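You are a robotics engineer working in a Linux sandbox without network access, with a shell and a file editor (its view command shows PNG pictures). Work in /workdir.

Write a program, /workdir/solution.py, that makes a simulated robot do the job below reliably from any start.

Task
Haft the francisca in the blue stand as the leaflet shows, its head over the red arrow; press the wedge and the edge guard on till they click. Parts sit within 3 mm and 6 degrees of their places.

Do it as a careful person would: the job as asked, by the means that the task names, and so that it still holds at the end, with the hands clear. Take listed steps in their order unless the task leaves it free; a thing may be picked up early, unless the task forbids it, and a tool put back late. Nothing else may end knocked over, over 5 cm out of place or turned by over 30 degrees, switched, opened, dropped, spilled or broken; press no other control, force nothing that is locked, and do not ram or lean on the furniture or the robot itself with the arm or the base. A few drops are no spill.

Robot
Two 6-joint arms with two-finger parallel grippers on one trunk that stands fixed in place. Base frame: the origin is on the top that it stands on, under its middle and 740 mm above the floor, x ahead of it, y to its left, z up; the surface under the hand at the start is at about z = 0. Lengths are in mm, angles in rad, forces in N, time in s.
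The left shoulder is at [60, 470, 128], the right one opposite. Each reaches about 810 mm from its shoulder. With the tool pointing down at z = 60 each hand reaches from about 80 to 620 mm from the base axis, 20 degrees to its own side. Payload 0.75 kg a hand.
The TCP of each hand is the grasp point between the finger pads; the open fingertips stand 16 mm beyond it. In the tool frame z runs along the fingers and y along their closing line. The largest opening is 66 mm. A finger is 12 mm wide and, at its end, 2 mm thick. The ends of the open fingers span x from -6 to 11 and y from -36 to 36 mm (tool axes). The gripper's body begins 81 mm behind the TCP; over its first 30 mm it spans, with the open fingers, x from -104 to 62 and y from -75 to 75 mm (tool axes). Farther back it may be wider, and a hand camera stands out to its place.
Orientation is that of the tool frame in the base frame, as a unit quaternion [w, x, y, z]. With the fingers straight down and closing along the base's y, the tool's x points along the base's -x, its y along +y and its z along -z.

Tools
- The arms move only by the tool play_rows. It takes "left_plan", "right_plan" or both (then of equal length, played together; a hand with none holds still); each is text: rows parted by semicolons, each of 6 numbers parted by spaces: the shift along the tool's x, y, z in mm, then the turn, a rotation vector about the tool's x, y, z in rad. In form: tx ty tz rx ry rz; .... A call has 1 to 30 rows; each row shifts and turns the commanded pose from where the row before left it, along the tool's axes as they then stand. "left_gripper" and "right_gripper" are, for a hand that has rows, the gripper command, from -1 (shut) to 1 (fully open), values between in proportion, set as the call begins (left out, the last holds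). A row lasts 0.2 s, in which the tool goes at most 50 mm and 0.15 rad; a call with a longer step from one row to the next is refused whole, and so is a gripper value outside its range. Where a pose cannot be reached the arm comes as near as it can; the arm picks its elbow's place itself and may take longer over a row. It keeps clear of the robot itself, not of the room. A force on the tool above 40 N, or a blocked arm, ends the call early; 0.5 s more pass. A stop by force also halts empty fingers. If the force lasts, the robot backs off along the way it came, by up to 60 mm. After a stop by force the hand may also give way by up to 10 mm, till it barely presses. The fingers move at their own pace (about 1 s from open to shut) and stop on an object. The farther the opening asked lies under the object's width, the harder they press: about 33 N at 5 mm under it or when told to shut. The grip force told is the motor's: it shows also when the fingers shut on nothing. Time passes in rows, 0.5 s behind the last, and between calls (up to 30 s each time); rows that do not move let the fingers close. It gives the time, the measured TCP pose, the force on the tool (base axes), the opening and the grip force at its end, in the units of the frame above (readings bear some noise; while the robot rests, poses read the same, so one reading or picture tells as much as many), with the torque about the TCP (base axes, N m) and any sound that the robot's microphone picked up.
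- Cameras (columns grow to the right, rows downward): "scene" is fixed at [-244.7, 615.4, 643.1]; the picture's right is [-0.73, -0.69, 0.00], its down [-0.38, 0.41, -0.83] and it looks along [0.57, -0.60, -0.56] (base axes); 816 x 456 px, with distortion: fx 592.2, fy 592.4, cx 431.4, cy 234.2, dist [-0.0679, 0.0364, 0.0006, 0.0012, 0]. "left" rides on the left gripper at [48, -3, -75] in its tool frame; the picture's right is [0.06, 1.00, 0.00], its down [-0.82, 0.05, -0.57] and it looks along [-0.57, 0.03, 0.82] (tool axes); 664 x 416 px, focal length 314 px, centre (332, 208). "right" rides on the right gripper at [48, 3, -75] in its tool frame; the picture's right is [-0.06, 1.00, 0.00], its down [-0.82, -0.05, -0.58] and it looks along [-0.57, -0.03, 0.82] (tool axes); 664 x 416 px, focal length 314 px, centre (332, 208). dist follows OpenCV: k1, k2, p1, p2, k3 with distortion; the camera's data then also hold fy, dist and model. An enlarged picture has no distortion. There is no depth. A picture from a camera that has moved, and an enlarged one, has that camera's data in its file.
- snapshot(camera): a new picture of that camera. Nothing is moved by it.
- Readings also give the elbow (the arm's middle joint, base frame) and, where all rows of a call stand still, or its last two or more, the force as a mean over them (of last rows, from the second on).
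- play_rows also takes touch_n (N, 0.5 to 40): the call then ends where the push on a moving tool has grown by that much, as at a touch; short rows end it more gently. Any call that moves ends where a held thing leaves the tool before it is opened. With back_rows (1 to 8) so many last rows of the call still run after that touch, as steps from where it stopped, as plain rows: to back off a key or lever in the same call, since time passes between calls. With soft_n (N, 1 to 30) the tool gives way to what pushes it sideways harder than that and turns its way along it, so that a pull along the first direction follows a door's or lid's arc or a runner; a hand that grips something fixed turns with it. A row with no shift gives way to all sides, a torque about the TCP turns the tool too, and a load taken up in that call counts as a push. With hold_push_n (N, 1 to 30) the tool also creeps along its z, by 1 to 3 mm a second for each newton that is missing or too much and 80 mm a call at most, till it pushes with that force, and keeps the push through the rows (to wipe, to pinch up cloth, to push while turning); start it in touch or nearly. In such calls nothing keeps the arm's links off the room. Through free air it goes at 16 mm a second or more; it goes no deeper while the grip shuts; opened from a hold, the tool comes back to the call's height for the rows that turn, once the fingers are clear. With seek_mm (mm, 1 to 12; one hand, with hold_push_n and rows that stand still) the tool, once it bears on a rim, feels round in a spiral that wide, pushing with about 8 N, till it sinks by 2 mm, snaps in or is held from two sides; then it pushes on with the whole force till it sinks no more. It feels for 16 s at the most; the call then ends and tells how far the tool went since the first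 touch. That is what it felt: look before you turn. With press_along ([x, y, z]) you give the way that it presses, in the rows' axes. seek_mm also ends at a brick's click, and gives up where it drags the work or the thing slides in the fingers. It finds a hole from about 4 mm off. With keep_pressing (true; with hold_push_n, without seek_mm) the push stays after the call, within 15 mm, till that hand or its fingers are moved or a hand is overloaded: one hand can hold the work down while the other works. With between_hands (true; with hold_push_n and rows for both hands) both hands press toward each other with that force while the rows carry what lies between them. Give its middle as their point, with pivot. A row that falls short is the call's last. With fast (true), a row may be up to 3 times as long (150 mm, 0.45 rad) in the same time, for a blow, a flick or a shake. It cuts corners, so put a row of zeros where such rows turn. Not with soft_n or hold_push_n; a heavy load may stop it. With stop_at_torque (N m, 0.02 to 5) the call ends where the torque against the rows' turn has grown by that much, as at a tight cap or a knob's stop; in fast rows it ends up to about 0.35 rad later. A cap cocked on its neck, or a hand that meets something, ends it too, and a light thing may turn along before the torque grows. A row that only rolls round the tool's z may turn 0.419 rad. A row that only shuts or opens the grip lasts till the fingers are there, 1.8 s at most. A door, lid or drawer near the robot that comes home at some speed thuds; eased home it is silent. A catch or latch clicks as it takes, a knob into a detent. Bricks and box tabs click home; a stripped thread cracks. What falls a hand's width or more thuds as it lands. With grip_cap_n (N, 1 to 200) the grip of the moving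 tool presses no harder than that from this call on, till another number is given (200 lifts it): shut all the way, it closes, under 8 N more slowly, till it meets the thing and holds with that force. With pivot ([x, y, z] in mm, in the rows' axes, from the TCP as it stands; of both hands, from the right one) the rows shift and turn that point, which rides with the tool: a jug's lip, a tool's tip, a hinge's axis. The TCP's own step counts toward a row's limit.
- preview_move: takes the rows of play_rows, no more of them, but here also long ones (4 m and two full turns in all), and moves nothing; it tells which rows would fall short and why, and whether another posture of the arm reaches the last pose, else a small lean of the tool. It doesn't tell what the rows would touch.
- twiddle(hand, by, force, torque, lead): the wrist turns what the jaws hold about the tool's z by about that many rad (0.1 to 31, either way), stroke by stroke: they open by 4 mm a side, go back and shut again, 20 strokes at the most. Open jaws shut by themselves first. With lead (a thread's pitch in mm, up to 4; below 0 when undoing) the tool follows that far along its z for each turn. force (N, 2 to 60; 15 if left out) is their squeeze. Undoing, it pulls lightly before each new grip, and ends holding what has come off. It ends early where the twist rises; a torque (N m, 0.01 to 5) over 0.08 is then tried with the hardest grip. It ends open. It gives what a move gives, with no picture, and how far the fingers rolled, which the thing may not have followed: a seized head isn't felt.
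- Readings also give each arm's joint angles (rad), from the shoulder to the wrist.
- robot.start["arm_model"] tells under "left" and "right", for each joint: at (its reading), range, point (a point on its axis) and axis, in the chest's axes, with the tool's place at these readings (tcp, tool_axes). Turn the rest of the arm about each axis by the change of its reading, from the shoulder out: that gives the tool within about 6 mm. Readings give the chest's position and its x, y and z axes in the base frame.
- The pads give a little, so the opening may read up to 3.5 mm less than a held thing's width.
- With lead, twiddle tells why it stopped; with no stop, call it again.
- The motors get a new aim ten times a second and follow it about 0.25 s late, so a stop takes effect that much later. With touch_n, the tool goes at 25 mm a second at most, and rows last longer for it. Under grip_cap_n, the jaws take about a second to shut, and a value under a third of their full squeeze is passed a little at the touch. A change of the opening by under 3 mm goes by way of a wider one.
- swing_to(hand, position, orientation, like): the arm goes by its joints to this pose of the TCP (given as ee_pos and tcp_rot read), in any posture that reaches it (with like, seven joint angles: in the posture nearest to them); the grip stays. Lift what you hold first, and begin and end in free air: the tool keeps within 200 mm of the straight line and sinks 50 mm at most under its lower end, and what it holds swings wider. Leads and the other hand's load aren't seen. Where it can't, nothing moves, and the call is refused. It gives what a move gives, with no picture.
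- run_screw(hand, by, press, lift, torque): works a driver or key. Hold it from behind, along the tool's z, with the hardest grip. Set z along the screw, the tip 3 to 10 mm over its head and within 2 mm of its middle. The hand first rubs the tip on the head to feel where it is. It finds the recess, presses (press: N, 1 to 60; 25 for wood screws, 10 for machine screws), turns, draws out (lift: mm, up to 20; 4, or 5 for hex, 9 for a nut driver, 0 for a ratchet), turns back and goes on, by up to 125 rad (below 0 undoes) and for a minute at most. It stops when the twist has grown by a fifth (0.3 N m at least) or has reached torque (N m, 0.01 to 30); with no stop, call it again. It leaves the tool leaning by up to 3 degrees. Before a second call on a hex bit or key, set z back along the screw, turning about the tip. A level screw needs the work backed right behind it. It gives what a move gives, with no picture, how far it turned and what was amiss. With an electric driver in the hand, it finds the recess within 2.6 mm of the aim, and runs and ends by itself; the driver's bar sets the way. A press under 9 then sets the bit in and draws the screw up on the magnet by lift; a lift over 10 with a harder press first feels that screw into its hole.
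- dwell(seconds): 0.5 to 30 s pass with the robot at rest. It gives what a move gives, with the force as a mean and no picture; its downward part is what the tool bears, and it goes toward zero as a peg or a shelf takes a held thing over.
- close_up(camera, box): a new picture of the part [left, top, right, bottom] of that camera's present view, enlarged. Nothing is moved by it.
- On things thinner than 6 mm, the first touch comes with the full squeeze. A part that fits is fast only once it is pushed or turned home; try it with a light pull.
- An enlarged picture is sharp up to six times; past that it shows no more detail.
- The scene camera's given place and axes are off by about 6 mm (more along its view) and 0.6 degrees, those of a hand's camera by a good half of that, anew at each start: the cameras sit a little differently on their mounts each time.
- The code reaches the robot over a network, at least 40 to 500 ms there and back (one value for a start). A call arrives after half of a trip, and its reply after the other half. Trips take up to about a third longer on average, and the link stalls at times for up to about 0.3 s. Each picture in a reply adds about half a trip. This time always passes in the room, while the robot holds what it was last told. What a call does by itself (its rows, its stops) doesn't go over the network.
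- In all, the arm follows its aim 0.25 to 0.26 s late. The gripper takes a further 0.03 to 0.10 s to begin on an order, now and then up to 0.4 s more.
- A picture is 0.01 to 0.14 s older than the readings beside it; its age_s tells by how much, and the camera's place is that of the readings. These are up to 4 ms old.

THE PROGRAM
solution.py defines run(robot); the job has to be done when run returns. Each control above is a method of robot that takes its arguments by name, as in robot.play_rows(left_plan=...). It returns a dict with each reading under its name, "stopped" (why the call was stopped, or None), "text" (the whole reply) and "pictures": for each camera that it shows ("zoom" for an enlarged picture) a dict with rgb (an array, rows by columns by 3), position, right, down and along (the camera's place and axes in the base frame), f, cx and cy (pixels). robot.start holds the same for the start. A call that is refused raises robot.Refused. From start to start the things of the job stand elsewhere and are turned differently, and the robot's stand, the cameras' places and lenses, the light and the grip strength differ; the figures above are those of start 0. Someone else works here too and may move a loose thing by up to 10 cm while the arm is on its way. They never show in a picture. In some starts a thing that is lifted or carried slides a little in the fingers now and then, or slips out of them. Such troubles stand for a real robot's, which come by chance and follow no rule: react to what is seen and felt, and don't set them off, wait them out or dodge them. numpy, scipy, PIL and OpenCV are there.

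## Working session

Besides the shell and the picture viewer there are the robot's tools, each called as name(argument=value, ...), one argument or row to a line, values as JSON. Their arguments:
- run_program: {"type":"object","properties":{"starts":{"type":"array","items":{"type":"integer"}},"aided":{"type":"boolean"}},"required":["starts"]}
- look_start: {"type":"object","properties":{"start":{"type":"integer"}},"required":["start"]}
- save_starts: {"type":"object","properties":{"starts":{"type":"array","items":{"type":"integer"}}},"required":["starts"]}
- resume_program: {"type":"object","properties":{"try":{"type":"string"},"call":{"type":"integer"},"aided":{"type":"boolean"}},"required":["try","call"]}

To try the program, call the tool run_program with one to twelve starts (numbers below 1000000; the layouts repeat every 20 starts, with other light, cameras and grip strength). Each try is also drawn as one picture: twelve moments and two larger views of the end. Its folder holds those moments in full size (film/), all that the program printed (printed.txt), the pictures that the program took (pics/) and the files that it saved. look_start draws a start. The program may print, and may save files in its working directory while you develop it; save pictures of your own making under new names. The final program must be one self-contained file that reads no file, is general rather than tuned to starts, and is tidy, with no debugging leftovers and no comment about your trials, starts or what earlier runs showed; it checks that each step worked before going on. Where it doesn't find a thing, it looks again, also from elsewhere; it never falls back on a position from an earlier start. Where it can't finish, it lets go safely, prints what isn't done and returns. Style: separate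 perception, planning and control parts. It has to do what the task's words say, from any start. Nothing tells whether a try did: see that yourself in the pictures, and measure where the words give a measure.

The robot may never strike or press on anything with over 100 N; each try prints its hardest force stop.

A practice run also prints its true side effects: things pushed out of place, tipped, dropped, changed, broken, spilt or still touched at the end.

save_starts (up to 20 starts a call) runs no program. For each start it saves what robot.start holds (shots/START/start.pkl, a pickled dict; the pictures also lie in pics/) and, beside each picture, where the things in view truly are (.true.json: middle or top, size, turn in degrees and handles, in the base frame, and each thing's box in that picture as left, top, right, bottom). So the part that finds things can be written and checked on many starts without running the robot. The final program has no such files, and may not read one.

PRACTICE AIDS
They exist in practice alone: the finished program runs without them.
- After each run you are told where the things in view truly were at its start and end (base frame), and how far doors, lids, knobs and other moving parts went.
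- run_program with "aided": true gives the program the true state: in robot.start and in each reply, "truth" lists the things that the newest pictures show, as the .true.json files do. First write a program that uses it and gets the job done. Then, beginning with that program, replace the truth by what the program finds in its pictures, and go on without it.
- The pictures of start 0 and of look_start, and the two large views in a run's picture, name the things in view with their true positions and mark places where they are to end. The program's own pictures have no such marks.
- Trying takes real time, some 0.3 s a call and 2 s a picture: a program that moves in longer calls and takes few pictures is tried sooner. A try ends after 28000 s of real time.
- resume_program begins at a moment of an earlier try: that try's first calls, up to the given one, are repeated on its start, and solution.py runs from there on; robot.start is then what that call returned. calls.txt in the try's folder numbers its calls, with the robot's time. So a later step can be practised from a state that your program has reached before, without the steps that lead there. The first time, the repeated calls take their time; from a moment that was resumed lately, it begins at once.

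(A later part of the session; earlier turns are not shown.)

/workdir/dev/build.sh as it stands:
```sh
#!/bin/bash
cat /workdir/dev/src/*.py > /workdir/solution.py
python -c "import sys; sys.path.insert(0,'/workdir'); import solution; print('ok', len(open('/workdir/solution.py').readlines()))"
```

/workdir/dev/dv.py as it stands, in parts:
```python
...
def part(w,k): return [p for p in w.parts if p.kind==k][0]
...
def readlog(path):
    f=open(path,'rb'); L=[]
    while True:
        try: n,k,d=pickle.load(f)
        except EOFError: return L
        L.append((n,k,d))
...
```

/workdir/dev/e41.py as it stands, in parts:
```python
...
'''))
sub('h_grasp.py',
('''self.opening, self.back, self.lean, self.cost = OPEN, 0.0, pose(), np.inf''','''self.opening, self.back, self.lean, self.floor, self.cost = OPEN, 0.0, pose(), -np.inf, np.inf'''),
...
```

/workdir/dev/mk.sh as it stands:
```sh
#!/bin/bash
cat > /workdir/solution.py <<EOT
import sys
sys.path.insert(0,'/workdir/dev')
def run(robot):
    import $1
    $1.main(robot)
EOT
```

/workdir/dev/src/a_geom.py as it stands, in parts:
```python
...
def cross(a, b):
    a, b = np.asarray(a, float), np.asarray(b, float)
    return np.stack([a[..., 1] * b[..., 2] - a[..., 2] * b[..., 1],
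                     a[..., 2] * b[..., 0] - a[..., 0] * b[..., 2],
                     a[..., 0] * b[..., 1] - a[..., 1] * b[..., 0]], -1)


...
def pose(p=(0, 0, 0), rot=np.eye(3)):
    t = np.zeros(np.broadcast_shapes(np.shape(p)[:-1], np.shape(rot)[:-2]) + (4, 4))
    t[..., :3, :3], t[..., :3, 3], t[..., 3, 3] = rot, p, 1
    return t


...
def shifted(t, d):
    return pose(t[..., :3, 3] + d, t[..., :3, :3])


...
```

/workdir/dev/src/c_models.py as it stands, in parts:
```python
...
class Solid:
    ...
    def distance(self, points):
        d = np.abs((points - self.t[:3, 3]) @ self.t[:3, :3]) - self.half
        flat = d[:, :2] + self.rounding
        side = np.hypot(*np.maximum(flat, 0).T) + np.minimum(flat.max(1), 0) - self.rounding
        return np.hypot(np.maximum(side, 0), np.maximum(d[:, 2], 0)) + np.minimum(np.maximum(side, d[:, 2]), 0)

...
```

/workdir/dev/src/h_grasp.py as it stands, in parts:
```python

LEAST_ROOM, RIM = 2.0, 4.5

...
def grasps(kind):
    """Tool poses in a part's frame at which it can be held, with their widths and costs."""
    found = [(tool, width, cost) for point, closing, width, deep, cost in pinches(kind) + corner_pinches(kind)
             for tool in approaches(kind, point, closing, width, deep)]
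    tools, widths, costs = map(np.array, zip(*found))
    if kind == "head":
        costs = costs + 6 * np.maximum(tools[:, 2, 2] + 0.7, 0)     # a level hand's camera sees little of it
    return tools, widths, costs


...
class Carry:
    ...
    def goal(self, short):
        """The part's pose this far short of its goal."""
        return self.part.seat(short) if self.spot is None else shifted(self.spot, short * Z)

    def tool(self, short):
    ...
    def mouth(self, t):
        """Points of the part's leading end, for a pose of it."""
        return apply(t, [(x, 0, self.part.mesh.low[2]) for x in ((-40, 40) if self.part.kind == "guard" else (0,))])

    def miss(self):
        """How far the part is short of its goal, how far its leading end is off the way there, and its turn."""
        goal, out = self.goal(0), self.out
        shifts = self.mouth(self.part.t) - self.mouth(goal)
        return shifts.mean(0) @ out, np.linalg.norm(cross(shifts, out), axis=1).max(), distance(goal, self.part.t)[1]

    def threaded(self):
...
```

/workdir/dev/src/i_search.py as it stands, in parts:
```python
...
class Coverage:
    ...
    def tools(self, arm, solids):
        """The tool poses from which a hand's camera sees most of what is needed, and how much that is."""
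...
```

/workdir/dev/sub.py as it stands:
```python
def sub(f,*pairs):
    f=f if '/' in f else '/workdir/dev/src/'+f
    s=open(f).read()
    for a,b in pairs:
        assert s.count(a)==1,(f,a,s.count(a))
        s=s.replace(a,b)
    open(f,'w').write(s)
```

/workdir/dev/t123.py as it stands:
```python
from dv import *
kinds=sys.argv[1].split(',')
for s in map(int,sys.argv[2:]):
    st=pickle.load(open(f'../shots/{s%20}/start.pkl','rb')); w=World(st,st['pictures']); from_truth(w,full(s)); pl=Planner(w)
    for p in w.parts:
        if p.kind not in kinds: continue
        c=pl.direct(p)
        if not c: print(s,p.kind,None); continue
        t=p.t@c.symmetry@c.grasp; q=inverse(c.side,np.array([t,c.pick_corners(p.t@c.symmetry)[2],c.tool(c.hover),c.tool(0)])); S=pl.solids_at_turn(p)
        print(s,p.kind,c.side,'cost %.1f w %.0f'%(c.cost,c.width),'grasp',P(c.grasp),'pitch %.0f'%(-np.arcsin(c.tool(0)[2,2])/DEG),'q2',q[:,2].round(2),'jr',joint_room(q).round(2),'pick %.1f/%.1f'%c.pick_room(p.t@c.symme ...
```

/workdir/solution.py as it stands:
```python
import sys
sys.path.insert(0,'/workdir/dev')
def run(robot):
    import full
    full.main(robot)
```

```bash
cd /workdir/dev; sed -n 95,251p src/e_world.py; sed -n 52,66p src/c_models.py; grep STATE /workdir/runs/058_start287/dev.txt
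```

```text
        """The spread (rad) of the tool's orientation."""
        return np.sqrt(np.diag(np.linalg.inv(self.node.info))[3:].max())

    @property
    def posture(self):
        """The joint angles at which a flawless arm would have its tool where this one's is."""
        return inverse(self.side, self.t)

    def solids(self):
        return arm_solids(self.side, self.t, self.width)

    def hold(self, part):
        """Takes a part to be between the pads, where it can slide and swivel but hardly turn otherwise."""
        part.put(part.t, [self.node])
        part.node.expect(part.node.t, 2, [0.8, 4, 0.8], PAD)
        self.held = part

    def let_go(self):
        self.held.put(self.held.t)
        self.held = None


def arm_solids(side, tool, opening):
    half = opening / 2 + 24
    fingers = [Solid(-26, 32, -half, half, -81, -30), Solid(-12, 16, -half + 6, half - 6, -30, 16)]
    frames = (*arm_frames(side, inverse(side, tool))[:2], tool, tool)
    return [solid.moved(t) for t, solids in zip(frames, LINK_SOLIDS + (fingers,)) for solid in solids]


class Part(Body):
    """One of the things to be put together. Its pose hangs from the room, a hand or the part that carries it."""

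    def __init__(self, kind, base, home, gates, out=Z):
        """Its seat is the pose home on a base, entered against out through openings at the distances in gates."""
        self.kind, self.node = kind, Node(pose())
        super().__init__(MESHES[kind], self.node)
        self.base, self.home, self.gates, self.out = base, home, gates, out
        self.paint, self.moves, self.failed_picks = self.mesh.paint[0], 0, []
        self.known = self.examined = self.fitted = False

    def put(self, t, parents=(), mm=1.0, deg=1.0):
        """Sets the part's pose in the room, from now on riding with the parents."""
        self.chain, self.known = [*parents, self.node], True
        self.node.t = inv(chain_pose(parents)) @ t
        self.node.expect(self.node.t, mm, deg)

    def trade_places(self, other):
        """Swaps all that is known of where two like parts lie."""
        for name in ("node", "chain", "examined", "moves", "failed_picks"):
            mine, theirs = getattr(self, name), getattr(other, name)
            setattr(self, name, theirs)
            setattr(other, name, mine)

    def solids(self, t=None):
        return [solid.moved(self.t if t is None else t) for solid in SOLIDS[self.kind]]

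    def seat(self, short=0.0):
        """The part's pose this far short of its seat, on its base as that stands or is going to."""
        pending = isinstance(self.base, Part) and not self.base.fitted
        return (self.base.seat() if pending else self.base.t) @ shifted(self.home, short * self.out)

    def twist(self):
        """How far the part is turned from its seat about its own z."""
        return gap(self.seat(), self.t)[5]

    def doubt_twist(self, deg):
        """Sets the prior's spread for the part's turn about its own z."""
        covariance = np.linalg.inv(self.node.info)
        covariance[5], covariance[:, 5], covariance[5, 5] = 0, 0, (deg * DEG) ** 2
        self.node.info = np.linalg.inv(covariance)

    def relabel(self, symmetry):
        self.node.t = self.node.t @ symmetry
        self.node.prior = self.node.prior @ symmetry
        axes = np.kron(np.eye(2), symmetry[:3, :3])
        self.node.info = axes.T @ self.node.info @ axes

    def mount(self):
        """Takes the part to sit on its base, with the play that it has there."""
        self.put(self.seat(), self.base.chain)
        tilt = 0.8 if self.kind in ("haft", *CLICKING) else 2.0
        self.node.expect(self.node.t, 0.7 + 1.5 * self.out, [tilt, tilt, 0.8 if self.kind in CLICKING else 3])

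    def accept(self):
        """Takes the part to be fitted. How an oval is turned shows too poorly from the side to be measured anew."""
        self.fitted = True
        if self.kind in OVALS:
            self.doubt_twist(0.7)
            self.node.prior = self.node.prior @ pose(rot=rot_z(self.twist()))


def assembly(stand):
    """The parts in the leaflet's order."""
    def on_haft(kind, z, levels):
        return Part(kind, haft, pose((0, 0, z)), [level - z - MESHES[kind].low[2] for level in levels])
    haft = Part("haft", stand, pose((0, 0, -44), rot_z(-np.pi / 2)), [60.0])
    sleeves = [on_haft(kind, z, (HAFT_TIP, HAFT_SHOULDER)) for kind, z in (("ring", 75), ("grip", 127), ("ring", 179))]
    collar, head, wedge = (on_haft(kind, z, [HAFT_TIP]) for kind, z in (("collar", 249.5), ("head", 263.5), ("wedge", 287)))
    return [haft, *sleeves, collar, head, wedge, Part("guard", head, pose((116, 0, 39), rot_y(np.pi / 2)), [19.0], X)]


class World:
    def __init__(self, reading, pictures):
        self.arms = {side: ArmState(side, reading, pictures[side]) for side in HANDS}
        self.scene = Node(camera_pose(pictures["scene"]), 10, 0.8)
        self.stand, self.leaflet, self.unknown, self.sounds = Node(pose()), None, [], []
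        self.fixtures = [Body(mesh, self.stand) for mesh in FIXTURES.values()]
        self.trunk, self.keep_outs, self.walls = Body(TRUNK_MESH), WIDE_KEEP_OUTS, []
        self.parts = assembly(self.fixtures[0])

    def update(self, reading):
        for arm in self.arms.values():
            arm.update(reading)

    def known_parts(self, but=()):
        return [part for part in self.parts if part.known and part not in but]

    def fitted_parts(self):
        return [part for part in self.parts if part.fitted]

    def bodies(self):
        return self.known_parts() + self.fixtures

    def explained(self, view, paint):
        """The known things that could be taken in a view for a part of this paint, or hide it."""
        alike = {RED: [Body(ARROW, self.stand)], WALNUT: self.fixtures[1:], STEEL: view.blockers}
        return self.known_parts() + alike.get(paint, [])

    def fixture_solids(self):
        return [solid.moved(self.stand.t) for solid in FIXTURE_SOLIDS]

    def fixed_solids(self):
        leaflet = [solid.moved(self.leaflet.t) for solid in LEAFLET_SOLIDS] if self.leaflet else []
        return [TABLE, *self.walls, *TRUNK, *ARM_BASES, *self.keep_outs, *leaflet, *self.fixture_solids()]

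    def ground(self, points):
        """The height of the table or fixture under each point."""
        heights = np.zeros(len(points))
        for solid in self.fixture_solids():
            top = solid.t[2, 3] + solid.half[2]
            heights = np.maximum(heights, top * (solid.distance(points * [1, 1, 0] + (top - 1) * Z) < 0))
        return heights

    def solids(self, but=()):
        return self.fixed_solids() + self.unknown + [s for part in self.known_parts(but) for s in part.solids()]

    def blockers(self, camera):
        """What may stand in a camera's sight, other than the things of the job."""
        found = [self.trunk] + ([self.leaflet] if self.leaflet else [])
        for side, arm in self.arms.items():
            found += arm.tips + arm.roots + (arm.bodies[:2] if side == camera else arm.bodies)
        return found


def camera_pose(picture):
    u, _, v = np.linalg.svd(np.c_[picture["right"], picture["down"], picture["along"]])
    return pose(picture["position"], u @ v)
def guard_mesh():
    channel = [(44.6, 4.1, 7), (44.6, 4.1, -13.4), (49.2, 7.35, -13.4), (49.2, 7.35, 7), (48, 7.35, 7.3)]
    spine = [(45.8 + 2.2 * np.cos(a), 5.15 + 2.2 * np.cos(a), 11.3 + 2.2 * np.sin(a)) for a in np.arange(5) * np.pi / 8]
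    return Mesh(loft([slab(-a, a, -b, b, z) for a, b, z in channel + spine], RED))


def finger_mesh(side, sections):
    return Mesh(loft([slab(x0, x1, side * y0, side * y1, z) for x0, x1, y0, y1, z in sections], BLACK))


FIXTURES = {
    "stand": stand_mesh(),
    "left board": Mesh(box(-70, 80, 140, 340, 0, 10, WALNUT),
                       turned_shell([(8, 11.5, 10), (8, 11.5, 24)], WALNUT, place=pose((45, 290.5, 0)), n=16)),
    "right board": Mesh(box(-90, 80, -405, -215, 0, 10, WALNUT), box(-62, -38, -275, -235, 10, 23.6, WALNUT),
STATE 1 call 3
STATE 2 call 77
STATE 3 call 125
STATE 4 call 171
STATE 5 call 194
STATE 6 call 273
STATE 7 call 307
STATE 8 call 352
STATE 9 call 385
STATE 10 call 468
```

```bash
cd /workdir/dev; python - <<'E'
from sub import sub
sub('h_grasp.py',('''        """The part's pose this far short of its goal."""
        return self.part.seat(short) if self.spot is None else shifted(self.spot, short * Z)
''','''        """The part's pose this far short of its goal. A push on the guard tips the haft back, which lifts the blade."""
        if self.spot is not None:
            return shifted(self.spot, short * Z)
        seat = self.part.seat(short)
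        tip = np.clip(-short / seat[2, 3], 0, SOCKET_PLAY) * (self.part.kind == "guard")
        return seat @ pose(-tip * self.part.home[0, 3] * X, rot_y(-tip)) if tip else seat
'''),
('''        goal, out = self.goal(0), self.out
        shifts = self.mouth(self.part.t) - self.mouth(goal)
        return shifts.mean(0) @ out, np.linalg.norm(cross(shifts, out), axis=1).max(), distance(goal, self.part.t)[1]
''','''        mouth, out = self.mouth(self.part.t), self.out
        short = (mouth - self.mouth(self.goal(0))).mean(0) @ out
        goal = self.goal(short)
        return short, np.linalg.norm(cross(mouth - self.mouth(goal), out), axis=1).max(), distance(goal, self.part.t)[1]
'''),
("LEAST_ROOM, RIM = 2.0, 4.5","LEAST_ROOM, RIM, SOCKET_PLAY = 2.0, 4.5, 2.2 * DEG"),
('''        costs = costs + 6 * np.maximum(tools[:, 2, 2] + 0.7, 0)     # a level hand's camera sees little of it
''','''        # A level hand or camera sees little of it.
        costs = costs + 6 * np.maximum(tools[:, 2, :3] @ np.c_[Z, (-0.57, 0, 0.82)] + 0.7, 0).sum(1)
'''))
E
sed -i 's|tip = np.clip(-short / seat\[2, 3\], 0, SOCKET_PLAY) \* (self.part.kind == "guard")|tip = np.clip(-short / seat[2, 3], 0, SOCKET_PLAY) if self.part.kind == "guard" else 0.0|; s|return seat @ pose(-tip \* self.part.home\[0, 3\] \* X, rot_y(-tip)) if tip else seat|return seat @ pose(-tip * self.part.home[0, 3] * X, rot_y(-tip))|' src/h_grasp.py
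python t123.py head 0 1 2 7 14 15 19; echo /workdir/runs/058_start287/state09.pkl > resume.txt; cat full.py | head -120
```

```text
0 head right cost 0.2 w 13 grasp [56.   0.  28.5] pitch 68 q2 [2.22 2.1  0.96 1.34] jr [0.62 0.8  0.33 0.4 ] pick 30.0/0.1 place 30.0/0.0
1 head right cost 1.4 w 13 grasp [59.5  0.  37.5] pitch 55 q2 [2.05 1.94 0.76 1.18] jr [0.67 0.84 0.21 0.52] pick 30.0/0.0 place 30.0/0.4
2 head right cost 2.2 w 13 grasp [59.5  0.  37.5] pitch 55 q2 [2.18 2.06 0.68 1.14] jr [0.54 0.72 0.13 0.36] pick 30.0/0.0 place 30.0/1.2
7 head right cost 0.2 w 13 grasp [48.9  0.  30.6] pitch 80 q2 [2.46 2.3  0.95 1.34] jr [0.44 0.59 0.26 0.57] pick 30.0/0.1 place 30.0/0.0
14 head right cost 0.5 w 13 grasp [57.5  0.  30.7] pitch 61 q2 [2.07 1.95 0.91 1.29] jr [0.69 0.89 0.36 0.55] pick 30.0/0.1 place 30.0/0.0
15 head right cost 1.3 w 13 grasp [57.5  0.  30.7] pitch 61 q2 [2.3  2.18 0.74 1.17] jr [0.45 0.67 0.14 0.22] pick 20.0/0.1 place 30.0/0.8
19 head right cost 2.3 w 13 grasp [65.1  0.  36.2] pitch 45 q2 [2.06 1.97 0.81 1.19] jr [0.65 0.78 0.26 0.59] pick 30.0/0.3 place 30.0/0.0
"""dev runner: the real job with logging"""
from dv import *
import lib,traceback
LOG=None; N=[0]; T0=time.time(); LIMIT=1300
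def log(*a): print(*a,file=LOG,flush=True)
def wrap(cls,name,before=None,after=None):
    f=getattr(cls,name)
    def g(self,*a,**k):
        ctx=before(self,*a,**k) if before else None
        r=f(self,*a,**k)
        if after: after(self,r,ctx,*a,**k)
        return r
    setattr(cls,name,g)
def pic(name,views,bodies,w):
    ims=[overlay(v,bodies,w.known_parts()+w.fixtures,count=200) for v in views]; N[0]+=1
    ims=[cv2.resize(i,(664,416),interpolation=cv2.INTER_AREA) for i in ims]
    if len(ims)>2: ims=[np.vstack([a,b]) for a,b in zip(ims[:2],ims[2:]+[0*ims[0]])]
    cv2.imwrite('o%03d_%s.jpg'%(N[0],name),np.hstack(ims)[:,:,::-1]); return N[0]
def ms(c): a,b,t=c.miss(); return 'short %.1f off %.1f turn %.1f'%(a,b,t/DEG)
TR={}
def tr(r,p):
    """estimate less truth"""
    c=apply(p.t,p.mesh.middle); T=[t for t in r.last.get('truth',[]) if p.kind==t['name'].split()[-1]]
    if not T: return ''
    t=min(T,key=lambda t:np.linalg.norm(c-t['centre'])); y=np.arctan2(p.t[1,0],p.t[0,0])/DEG; tilt=angle_between(p.t[:3,2],Z*np.sign(p.t[2,2]))/DEG
    return 'E%s y%.0f t%.0f/%s'%((c-t['centre']).round(1),(y-t['yaw']+90)%180-90,tilt,t['tilt'])
def instrument(r):
    def m_after(e,f,ctx,views,bodies,nodes):
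        if not nodes: return
        k=pic(bodies[0].kind,views,bodies+e.world.fixtures,e.world)
        log('   fit',k,*['%s %s %s'%(b.kind,np.array([f.support(b,v) for v in views]),tr(r,b)) for b,t in zip(bodies,ctx[0]) if not b.fitted or b is bodies[0].base],'L %.2f'%likeness(f,bodies[0],e.world.bodies()),'arm',*['%.1f/%.1f'%(distance(t,a.t)[0],distance(t,a.t)[1]/DEG) for a,t in zip(e.world.arms.values(),ctx[1]) if a.node in f.free])
    wrap(Eyes,'measure',lambda e,v,b,n:([x.t for x in b],[a.t for a in e.world.arms.values()]),m_after)
    bl0=lib.blind_line
    def bl(fit,views,part,bases,point,way):
        x=bl0(fit,views,part,bases,point,way); log('   blind',x,[(round(fit.found(v,[part],point,120)),round(fit.found(v,bases,point,70))) for v in views]); return x
    lib.blind_line=bl
    wrap(Eyes,'locate_hand',lambda e,s,v:e.world.arms[s].t,lambda e,x,c,s,v:log('  locate',s,x,G(c,e.world.arms[s].t)))
    wrap(Finder,'identify',None,lambda f,x,c,paint,pt,v:log('  identify',paint,pt.round(),len(v),x))
    wrap(Survey,'search',None,lambda s,x,c:log(' found',*['\n    %s %s %s'%(p.kind,P(p.t),tr(r,p)) for p in s.world.parts if not p.fitted and p.kind not in PLACES],'stand',P(s.world.stand.t),'call',r.n))
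    wrap(Arm,'travel',lambda a,*g:r.n,lambda a,x,c,*g:log('  travel',a.side,P(a.state.t).round(),'err %.1f'%min(distance(t,a.state.t)[0] for t in g),'call',r.n))
    def h_before(h):
        c=h.carry; log('CARRY',h.part.kind,h.side,'cost %.1f'%c.cost,'spot',None if c.spot is None else P(c.spot),'w %.0f open %.0f back %.0f'%(c.width,c.opening,c.back),'grasp',P(c.grasp),'call',r.n,'t',r.last.get('clock'))
    wrap(Handler,'run',h_before)
    wrap(Handler,'take',lambda h:h.part.t@h.carry.grasp,lambda h,x,c:log('  take',G(c,h.arm.state.t),'width',h.arm.state.width))
    def ch(h,x,c,v): log('   hold',pic('hold',v,[h.part],h.world) if len(v)==1 else '',round(likeness(Fit(v,[h.part],[],(1.2,),h.world.bodies()),h.part,h.world.bodies()),2),G(c,h.part.t),h.arm.state.width,tr(r,h.part))
    wrap(Handler,'check_hold',lambda h,v:h.part.t,ch)
    wrap(Handler,'measure',None,lambda h,x,c,g:log('  measure gate',g,ms(h.carry),'lean %.0f'%(distance(pose(),h.carry.lean)[1]/DEG)))
    wrap(Handler,'advance',None,lambda h,x,c,e,s:log('  advance',e,x,ms(h.carry),h.arm.state.force))
    wrap(Handler,'work_loose',lambda h,s:ms(h.carry),lambda h,x,c,s:log('  LOOSE',c,'->',x,ms(h.carry)))
    wrap(Handler,'press',lambda h,*a:r.n,lambda h,x,c,*a:log('  press',r.n-c,ms(h.carry),h.arm.state.force,h.world.sounds))
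    wrap(Handler,'inspect',None,lambda h,x,c:log('  inspect',x,ms(h.carry),'twists',np.array([p.twist()/DEG for p in h.world.fitted_parts()+[h.part]]).round(1)))
    wrap(Handler,'align',lambda h,g:r.n,lambda h,x,c,g:log('  aligned',r.n-c,ms(h.carry)))
    def adv(j):
        j.k=getattr(j,'k',0)+1
        if time.time()-T0>LIMIT: raise KeyboardInterrupt
        pickle.dump((j.k,r.n,j.world,j.eyes.samples,j.prepared,{h:(a.joints,a.aim,a.aim_known) for h,a in j.arms.items()},r.start['pictures'] if 0 else {c:{**p,'rgb':np.zeros_like(p['rgb'])} for c,p in r.start['pictures'].items()}),open('state%02d.pkl'%j.k,'wb')); log('STATE',j.k,'call',r.n)
    wrap(Job,'advance',adv)
    def att(j,action):
        def f():
            try: action()
            except Trouble: raise
            except Exception: log(traceback.format_exc()); print('EXC'); raise
        return att0(j,f)
    att0=Job.attempt; Job.attempt=att
    tinit=Trouble.__init__
    def ti(self,*a): log('  !! TROUBLE',*a,'call',r.n); Exception.__init__(self,*a)
    Trouble.__init__=ti
def forced_drops(r):
    lay=layout_of(r.start['truth']) if r.start.get('truth') else -1; plan=json.load(open('/workdir/dev/drop.json')) if os.path.exists('/workdir/dev/drop.json') else {}
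    todo=list(plan.get(str(lay),[])); log('cwd',os.getcwd(),'layout',lay,'drops',todo); travel=Arm.travel
    def tv(a,*goals):
        held=a.state.held
        hit=[d for d in todo if held and d[0]==held.kind]
        if not hit: return travel(a,*goals)
        todo.remove(hit[0]); q=a.route(goals[0]); n=int(len(q)*hit[0][1])
        if n>1: a.follow(forward(a.side,q[1:n+1]),22.)
        log('  FORCED DROP',held.kind,P(held.t)); a.grip(a.state.width+14); a.robot.dwell(seconds=0.5); a.grip(0)
        raise Trouble('the %s was let fall'%held.kind)
    Arm.travel=tv
def forced_misses(r):
    lay=layout_of(r.start['truth']) if r.start.get('truth') else -1; plan=json.load(open('/workdir/dev/miss.json')) if os.path.exists('/workdir/dev/miss.json') else {}
    todo=list(plan.get(str(lay),[])); align=Handler.align
    def al(h,gate):
        align(h,gate); p=h.part
        hit=[d for d in todo if d[0]==p.kind]
        if not hit: return
        todo.remove(hit[0]); t=shifted(p.t,-np.array(hit[0][1],float)); p.node.t=inv(h.arm.state.t)@t; h.carry.grasp=inv(p.node.t)
        log('  FORCED MISS',hit[0]); h.arm.go(h.carry.tool(gate+7),5.0)
    Handler.align=al
def main(robot):
    global LOG,T0
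    T0=time.time()
    os.system('cp -r /workdir/dev/src src'); LOG=open('dev.txt','w'); r=Rec(robot); instrument(r); forced_drops(r); forced_misses(r); t0=time.time(); c0=time.process_time()
    resume=open('/workdir/dev/resume.txt').read().strip() if os.path.exists('/workdir/dev/resume.txt') else ''
    try:
        if resume:
            k,n,w,samples,prep,arms,lens=pickle.load(open(resume,'rb')); r.n=n; r.start=dict(r.start,pictures=lens)
            w.keep_outs=WIDE_KEEP_OUTS; w.walls=[x.moved(w.stand.t) for x in WALLS]; j=Job.__new__(Job); j.k=k-1; j.world=w; j.eyes=Eyes(r,w); j.eyes.samples=samples; j.arms={h:Arm(r,w,h) for h in HANDS}; j.prepared=prep
            for h,a in j.arms.items(): a.joints,a.aim,a.aim_known=arms[h]
            j.survey=Survey(w,j.eyes,j.arms); j.survey.calibrated=True; j.troubles=collections.Counter(); j.planner=Planner(w)
            lib.Job=lambda robot:j
        lib.run(r)
    except BaseException: traceback.print_exc(file=sys.stdout)
    print('calls',r.n,'real',round(time.time()-t0),'cpu',round(time.process_time()-c0))
```

resume_program(
  try="058_start287",
  call=385,
  aided=true,
)

```text
start 287: the program ran to its end; ended at 854 s after 55 calls; force stops 0; side effects: none; picture: runs/059_start287/film.png
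truly, at the start (base frame, mm): short hickory haft middle [95.0, -46.0, 25.0], turned 0.0 degrees; brass grip ring middle [88.0, 324.0, 7.0], turned -33.0 degrees; leather grip middle [63.0, 252.0, 45.0], turned -164.0 degrees; brass grip ring middle [213.0, 202.0, 17.0], turned 115.0 degrees; copper collar middle [238.0, -89.0, 22.0], turned 146.0 degrees; blunt francisca head middle [250.0, -324.0, 73.0], turned 91.0 degrees; walnut wedge middle [164.0, -275.0, 32.0], turned -90.0 degrees; red leather edge guard middle [204.0, -207.0, 14.0], turned 6.0 degrees; leaflet middle [410.0, 190.0, 133.0], turned -97.0 degrees
truly, at the end (base frame, mm): short hickory haft middle [215.0, -22.0, 112.0], turned -90.0 degrees; brass grip ring middle [215.0, -23.0, 135.0], turned 88.0 degrees; leather grip middle [215.0, -22.0, 83.0], turned -89.0 degrees; brass grip ring middle [215.0, -21.0, 31.0], turned 90.0 degrees; copper collar middle [215.0, -24.0, 205.0], turned 90.0 degrees; blunt francisca head middle [216.0, -74.0, 257.0], turned 97.0 degrees; walnut wedge middle [215.0, -25.0, 265.0], turned 90.0 degrees; red leather edge guard middle [216.0, -141.0, 254.0], turned 93.0 degrees; leaflet middle [410.0, 190.0, 133.0], turned -97.0 degrees
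The francisca is hafted.
calls 440 real 76 cpu 14
```

```bash
cd /workdir/dev; rm resume.txt; cut -c1-200 /workdir/runs/059_start287/dev.txt | tail -16; python - <<'E'
from dv import *
L=readlog('/workdir/runs/059_start287/log.pkl')
for i in sorted(L)[-34:]:
    n,k,d=L[i]
    if 'right_ee_pos' in d and n=='play_rows': print(i,np.round(d['right_ee_pos'],1),d['right_force'],d.get('heard'))
for i in sorted(L)[::-1]:
    if L[i][2].get('truth'):
        for t in L[i][2]['truth']: print(t)
        break
E
```

```text
  measure gate 19.0 short 33.9 off 3.1 turn 5.7 lean 0
   hold  0.9 [ 0.3 -0.1 -0.4 -0.2 -0.4  0. ] 13.8 E[-0.2  1.3  1.5] y-12 t89/92
   fit 5 guard [0.57 0.67 0.47] E[0.3 1.  1.3] y-2 t88/92 head [0.61 0.62 0.68] E[-0.6  0.1  0.7] y6 t2/93 L 0.84 arm 0.3/0.1 0.4/0.1
   blind None [(123, 0), (357, 185), (125, 106)]
  measure gate 19.0 short 34.3 off 1.5 turn 0.4 lean 0
  aligned 9 short 28.0 off 1.1 turn 0.4
  advance 10 True short 10.0 off 1.1 turn 0.3 [-4.6 -5.3 -3.1]
  press 5 short -13.5 off 4.5 turn 0.8 [ -4.5 -14.9  -1.3] ['snap', 'snap']
   fit 6 guard [0.54 0.55 0.47] E[-0.2 -0.7  1.4] y-6 t89/93 head [0.8  0.55 0.65] E[-0.7 -0.5  1.2] y-18 t2/93 L 0.79 arm 2.0/0.1 1.6/0.2
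  inspect True short 0.6 off 1.7 turn 4.1 twists [-0.5 -1.1 -2.4  2.3 -0.6  3.9  0.2  0.5]
  travel right [ 222. -203.  274.] err 1.3 call 425
  take [-0.9 -0.4 -3.7 -5.6 -0.1  2. ] width 14.3
   fit 7 guard [0.7  0.58 0.47] E[-0.  -1.3  0.9] y-12 t88/93 head [0.   0.54 0.61] E[-1.4 -1.1  1. ] y-6 t2/93 L 0.86 arm 0.6/0.1 1.7/0.3
  inspect True short 0.5 off 1.8 turn 4.4 twists [-0.5 -1.1 -2.4  2.3 -0.6  1.3  0.3  0.6]
  travel right [ 424. -407.  350.] err 1.1 call 438
  travel left [422. 410. 352.] err 5.2 call 440Traceback (most recent call last):
  File "<stdin>", line 3, in <module>
TypeError: '<' not supported between instances of 'dict' and 'dict'
```

```bash
cd /workdir/dev; python - <<'E'
from dv import *
L=readlog('/workdir/runs/059_start287/log.pkl')
for i,(n,k,d) in list(enumerate(L))[-34:]:
    if 'right_ee_pos' in d and n=='play_rows': print(i,np.round(d['right_ee_pos'],1),d['right_force'],d.get('heard'))
for x in L[::-1]:
    if x[2].get('truth'):
        for t in x[2]['truth']: print({k:v for k,v in t.items() if k!='box'})
        break
E
grep -h "fit .* guard .* head" /workdir/runs/05[678]*/dev.txt | sed 's/.*head/head/' | awk '{for(i=1;i<=NF;i++) if($i ~ /^t[0-9]/) print $i}' | sort | uniq -c
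```

```text
23 [ 208.2 -183.9  241.9] [-7.0, -2.4, -2.8] None
27 [ 209.6 -177.7  241.6] [-5.2, -4.9, -3.4] None
28 [ 209.  -159.7  244.3] [-4.6, -5.3, -3.1] None
29 [ 209.6 -148.4  245.1] [-3.4, -5.3, -1.9] None
30 [ 209.7 -145.   246.2] [-3.1, -6.2, -3.5] None
31 [ 210.9 -141.4  248.7] [-4.8, -6.5, -4.4] None
32 [ 209.6 -138.4  250.3] [-2.9, -8.0, -3.2] None
33 [ 213.7 -136.4  250.7] [-4.5, -14.9, -1.3] snap
34 [ 216.5 -138.1  250.4] [1.9, -1.5, -2.7] None
35 [ 214.8 -137.2  250.3] [2.3, 0.4, -1.4] None
36 [ 218.5 -185.5  270.1] [1.2, 0.8, -2.5] None
40 [ 218.3 -201.2  264.1] [5.0, 4.2, 2.7] None
41 [ 218.  -161.5  248.6] [-3.5, -5.1, -1.6] None
42 [ 217.  -154.5  246.8] [-4.7, -4.8, -0.7] None
43 [ 216.4 -152.6  245.5] [-5.0, -4.2, -1.9] None
44 [ 217.7 -154.6  245.6] [4.4, 5.1, 1.8] None
45 [ 217.6 -154.9  245.4] [5.5, 4.7, 3.1] None
46 [ 211.4 -155.6  245.2] [6.5, 3.8, 2.3] None
47 [ 211.1 -155.7  245.2] [0.1, 2.1, -1.3] None
48 [ 210.4 -155.6  245.3] [0.3, 2.0, -0.7] None
49 [ 211.  -204.3  262.6] [3.6, 4.0, 2.2] None
53 [ 425.1 -407.9  348.8] [-9.9, -1.3, -7.8] None
54 [ 425.6 -408.7  349.2] [-8.2, -1.0, -8.8] None
55 [ 426.  -408.7  350.1] [-6.5, -1.1, -6.0] None
{'name': 'short hickory haft', 'centre': [215.0, -22.0, 112.0], 'size': [36.0, 27.0, 312.0], 'yaw': -90.0, 'tilt': 1, 'foot_top_z': [-44.0, 269.0]}
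{'name': 'brass grip ring', 'centre': [215.0, -23.0, 135.0], 'size': [38.0, 30.0, 14.0], 'yaw': 88.0, 'tilt': 1, 'foot_top_z': [128.0, 143.0]}
{'name': 'leather grip', 'centre': [215.0, -22.0, 83.0], 'size': [38.0, 30.0, 90.0], 'yaw': -89.0, 'tilt': 1, 'foot_top_z': [38.0, 129.0]}
{'name': 'brass grip ring', 'centre': [215.0, -21.0, 31.0], 'size': [38.0, 30.0, 14.0], 'yaw': 90.0, 'tilt': 1, 'foot_top_z': [24.0, 39.0]}
{'name': 'copper collar', 'centre': [215.0, -24.0, 205.0], 'size': [34.0, 25.0, 28.0], 'yaw': 90.0, 'tilt': 2, 'foot_top_z': [191.0, 220.0]}
{'name': 'blunt francisca head', 'centre': [216.0, -74.0, 257.0], 'size': [82.0, 28.0, 145.0], 'yaw': 97.0, 'tilt': 93, 'foot_top_z': [212.0, 302.0]}
{'name': 'walnut wedge', 'centre': [215.0, -25.0, 265.0], 'size': [20.0, 7.0, 43.0], 'yaw': 90.0, 'tilt': 1, 'foot_top_z': [243.0, 286.0]}
{'name': 'red leather edge guard', 'centre': [216.0, -141.0, 254.0], 'size': [98.0, 15.0, 28.0], 'yaw': 93.0, 'tilt': 93, 'foot_top_z': [204.0, 303.0]}
{'name': 'leaflet', 'centre': [410.0, 190.0, 133.0], 'size': [420.0, 193.0, 265.0], 'yaw': -97.0, 'tilt': 0, 'foot_top_z': [0.0, 265.0]}
      2 t2/92
     45 t2/93
     31 t3/93
```

```bash
cd /workdir/dev; ./build.sh; awk 'length>125{print FILENAME":"FNR": "length}' src/*.py; cat > lint.py <<'E'
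import ast,re,collections
s=open('/workdir/solution.py').read(); T=ast.parse(s); words=collections.Counter(re.findall(r'\w+',s))
used=collections.Counter([n.id for n in ast.walk(T) if isinstance(n,ast.Name) and isinstance(n.ctx,ast.Load)]+[n.attr for n in ast.walk(T) if isinstance(n,ast.Attribute) and isinstance(n.ctx,ast.Load)])
for n in ast.walk(T):
    if isinstance(n,(ast.FunctionDef,ast.ClassDef)) and not used[n.name] and not n.name.startswith('__'): print('unused def',n.name)
    if isinstance(n,ast.Attribute) and isinstance(n.ctx,ast.Store) and not used[n.attr]: print('unused attr',n.attr,n.lineno)
    if isinstance(n,ast.Import):
        for a in n.names:
            if not used[a.asname or a.name]: print('unused import',a.name)
    if isinstance(n,ast.FunctionDef):
        loads={m.id for m in ast.walk(n) if isinstance(m,ast.Name) and isinstance(m.ctx,ast.Load)}
        for m in ast.walk(n):
            if isinstance(m,ast.Name) and isinstance(m.ctx,ast.Store) and m.id not in loads and m.id!='_': print('unused local',n.name,m.id)
        for a in n.args.args:
            if a.arg not in loads and a.arg!='self': print('unused arg',n.name,a.arg)
for n in T.body:
    if isinstance(n,ast.Assign):
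        for m in ast.walk(n.targets[0]):
            if isinstance(m,ast.Name) and not used[m.id]: print('unused global',m.id)
print(max(map(len,s.split('\n'))))
E
python lint.py; grep -n "#" ../solution.py | grep -v "=====" | cut -c1-170; ./mk.sh full
```

```text
ok 3054
src/f_find.py:148: 127
src/f_find.py:189: 126
src/f_find.py:339: 128
src/h_grasp.py:143: 126
src/h_grasp.py:253: 139
src/k_control.py:130: 127
src/k_control.py:131: 126
unused attr force 964
139
19:# Geometry and kinematics
176:# Models of the things
248:# The fixtures' frame has its origin on the table under the socket; the arrow points along -y.
249:# The parts' frames have z along the haft and x along the oval's long axis, toward the edge.
433:# Perception: fitting the models to the edges in pictures
751:# Perception: telling the materials by their colour
754:# A colour is log(red / green), log(blue / green) and log(green), each less that of the table.
755:# A paint covers a stretch of the first two, with a width, and a range of the third.
809:# Steel mirrors what lies round it, so that the head shows less like its model than the other parts do.
892:# What is known of the robot and the room
1143:# Perception: taking pictures and measuring in them
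1231:# Perception: finding the things
1715:# Planning
1878:        # The tapered blade hangs from the pads' edge nearest the eye, which should be over its centre of mass.
1931:        # A level hand or camera sees little of it.
2293:# Control
2590:    # Picking up
2692:    # Setting down
2742:    # Fitting
2939:    # After trouble
2974:# The job
```

```bash
cd /workdir/dev; cat src/i_search.py src/l_survey.py
```

```text
PARKS = ((370, 10, 350), (360, 55, 370), (200, 3, 330))
UNSEEN_THINGS, UNSEEN_LEAFLET = Solid(-100, 700, -600, 600, 0, 105), Solid(290, 700, -600, 600, 0, 275)


def watch_tools(arm, carry, shorts, solids, across=None):
    """Where the idle hand sees a part this far short of its goal: along the closing line unless across another one."""
    sights = [carry.mouth(carry.goal(short)).mean(0) for short in shorts]
    ghosts = [solid for tool in [*line(carry.tool(carry.hover), carry.tool(0), 60), carry.place_corners()[-1]]
              for solid in arm_solids(carry.side, tool, OPEN / 2)]
    ghosts += [solid for t in line(carry.goal(carry.hover), carry.goal(0), 60) for solid in carry.part.solids(t)]
    along = carry.tool(0)[:3, 1] if across is None else None
    return viewpoints(arm, sights, solids + ghosts, across, along, rise=0.45 * (carry.part.kind in TUBES))


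def raised_tool(arm):
    """A pose above everything on the table, as straight above the tool as the joints allow."""
    home = unit((SHOULDER[arm.side] - arm.t[:3, 3]) * [1, 1, 0])
    tools = shifted(arm.t, np.outer(np.arange(0, 200, 10), home) + (335 - arm.t[2, 3]) * Z)
    return tools[np.argmax(joint_room(inverse(arm.side, tools)) > 0)]


def park_tool(side, reach, heading, height):
    """A pose above the things on the table, at a heading (degrees) from the shoulder toward the other arm."""
    turn = SIDE[side] * heading * DEG
    return pose(SHOULDER[side] * [1, 1, 0] + rot_z(turn) @ [reach, 0, height], tool_rot(turn, 80 * DEG))


def calibration_tools(arm, stand):
    """For each of some unlike postures, tool poses from which the stand is in view."""
    sign = SIDE[arm.side]
    return [camera_tools(arm, stand[:3, 3] + [-20, -sign * aside, 0], (350, 300, 260), [pitch * DEG],
                         sign * np.array([heading, heading + 15, heading - 15]) * DEG)
            for heading, pitch, aside in ((60, 95, 0), (15, 75, 0), (100, 65, 0), (60, 105, 170))]


class Coverage:
    """How much each spot of the table still needs to be looked at."""

    def __init__(self, world, middle, radius):
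        grid = np.array([(x, y, 20.0) for x in range(-60, 661, 30) for y in range(-570, 571, 30)])
        self.spots = grid[distances(grid, world.fixed_solids()) > 5]
        self.need = np.exp(-(np.linalg.norm(self.spots - middle, axis=1) / radius) ** 4)

    def worth(self, eyes):
        """How good a look at each spot a camera at each of these places can have."""
        rays = eyes[:, None] - self.spots
        ranges = np.linalg.norm(rays, axis=2)
        return np.clip((750 - ranges) / 300, 0, 1) * np.clip(rays[..., 2] / ranges * 2.5 - 0.8, 0, 1)

    def mark(self, view, bodies):
        self.need *= 1 - 0.85 * self.worth(view.t[None, :3, 3])[0] * view.shows(self.spots, bodies, 15)

    def tools(self, arm, solids):
        """The tool poses from which a hand's camera sees most of what is needed, and how much that is."""
        places = np.array(list(itertools.product(range(40, 541, 70), range(-490, 491, 70), (220, 300))), float)
        out = places - SHOULDER[arm.side]
        tools = np.vstack([pose(places, tool_rot(np.arctan2(out[:, 1], out[:, 0]), pitch * DEG, roll * DEG))
                           for pitch in (70, 90, 110) for roll in (-60, 0, 60)])
        tools = tools[joint_room(inverse(arm.side, tools)) > 0.1]
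        cameras = tools @ arm.mount.t
        local = apply(inv(cameras), self.spots)
        u, v = np.moveaxis(local[..., :2] / np.maximum(local[..., 2:], 1), -1, 0)
        free = (np.abs(v) < 0.58) & (np.abs(u) < np.where(v < -0.3, 0.95, 0.33 + 0.35 * v))
        gain = (free * self.worth(cameras[:, :3, 3])) @ self.need
        best = np.argsort(-gain)[:80]
        best = best[arm_clearance(arm.side, inverse(arm.side, tools[best]), OPEN, solids) > 25][:6]
        return list(tools[best]), gain[best].max(initial=0)


class Survey:
    """Moves the cameras about till the fixtures and the missing parts are found."""

    def __init__(self, world, eyes, arms):
        self.world, self.eyes, self.arms = world, eyes, arms
        self.finder, self.coverage, self.calibrated, self.earlier = None, None, False, {}

    def find_fixtures(self):
        """Finds the stand and the leaflet with the scene camera, moving the arms out of its sight."""
        world, views = self.world, [self.eyes.view("scene").freeze(self.world.scene)]
        world.unknown = [UNSEEN_THINGS, UNSEEN_LEAFLET]
        for arm in self.arms.values():
            arm.anchor()
            arm.go(raised_tool(arm.state), 30.0)
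        for place in PARKS:
            for arm in self.arms.values():
                arm.park(place)
            views.append(self.eyes.view("scene").freeze(world.scene))
            if find_stand(world, views) and find_leaflet(world, views):
                world.scene.expect(world.scene.t, 1.5, 0.2)
                world.walls = [wall.moved(world.stand.t) for wall in WALLS]
                return
        raise Trouble("the stand or the leaflet is not to be seen")

    def explore(self):
        """Finds the fixtures, calibrates the hands on them, and finds the loose parts."""
        world = self.world
        self.find_fixtures()
        for part in world.parts:
            part.put(world.stand.t @ PLACES.get(part.kind, pose()), mm=[2, 2, 1], deg=4)
            part.known = part.examined = part.kind in PLACES
        self.begin(world.stand.t[:3, 3] - 30 * X, 600)
        for side, arm in self.arms.items():
            located = 0
            for tools in calibration_tools(arm.state, world.stand.t):
                with contextlib.suppress(Trouble):
                    located += self.look(side, tools[arm_clearance(side, inverse(side, tools), OPEN, arm.obstacles()) > 25])
            if not located:
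                raise Trouble("the %s hand's camera does not find the stand" % side)
        self.calibrated = True
        self.search()

    def overview(self):
        """A view of the scene camera with both arms out of the way."""
        for arm in self.arms.values():
            arm.park()
        return self.eyes.view("scene").freeze(self.world.scene)

    def remember(self, part):
        """Keeps a view from before a wooden part is first moved, since it would hardly show on wood if it fell."""
        if part.kind in ("haft", "wedge") and part.kind not in self.earlier:
            self.earlier[part.kind] = self.overview()

    def find_again(self, part):
        """Looks for a part that is not where it was thought to be, at first near there."""
        self.begin(part.t[:3, 3] * [1, 1, 0], 220)
        self.search()

    def begin(self, middle, radius):
        self.world.unknown = [UNSEEN_THINGS]
        self.finder, self.coverage = Finder(self.world, self.overview(), self.earlier), Coverage(self.world, middle, radius)

    def look(self, side, tools):
        """Takes a view from the first of the tool poses that can be reached, and enlarges what it brings up."""
        make_room(self.arms, side)
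        self.arms[side].travel(*tools[:4])
        view, finder = self.eyes.view(side), self.finder
        located = self.eyes.locate_hand(side, view)
        if located or self.arms[side].state.doubt < 0.8 * DEG:
            node = Node(view.t, 1.5, 0.4)
            finder.wide.append(view.freeze(node))
            self.coverage.mark(view, self.world.fixtures)
            for point, border in finder.wishes(view):
                close = [other for other in finder.close if other.inside(other.project(point)[0], 2.8 * border - 78)]
                if len(close) < 3 and all(other.chain != view.chain for other in close) and view.project(point)[1] < 520:
                    finder.close.append(self.eyes.zoom(side, point[None], border).freeze(node))
        return located

    def next_look(self, sighting):
        """A hand and its tool poses for a new view of a sighting, or else of the table where least is known."""
        found = []
        for side, arm in self.arms.items():
            solids = self.world.solids()
            if sighting:
                _, point, views = sighting
                tools = viewpoints(arm.state, [point], solids, point - views[-1].t[:3, 3], rise=0.45, ranges=(240, 300))
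                found.append((len(tools), side, tools))
            else:
                tools, gain = self.coverage.tools(arm.state, solids)
                found.append((gain, side, tools))
        return max(found, key=first)[1:]

    def search(self):
        world, missing, visited = self.world, self.finder.missing(), []
        for count in range(24):
            left = self.finder.solve()
            if not self.finder.missing():
                break
            if count in (6, 15):
                self.coverage = Coverage(world, world.stand.t[:3, 3], 900)
            left = [s for s in left if sum(np.linalg.norm(s[1] - point) < 30 for point in visited) < 2 and count % 3 < 2]
            visited += [point for _, point, _ in left[:1]]
            with contextlib.suppress(Trouble):
                self.look(*self.next_look(left[0] if left else None))
        else:
            raise Trouble("cannot find the " + " and the ".join(part.kind for part in self.finder.missing()))
        for part in missing:
            lay_flat(world, part)
        world.unknown, self.finder = [], None
```

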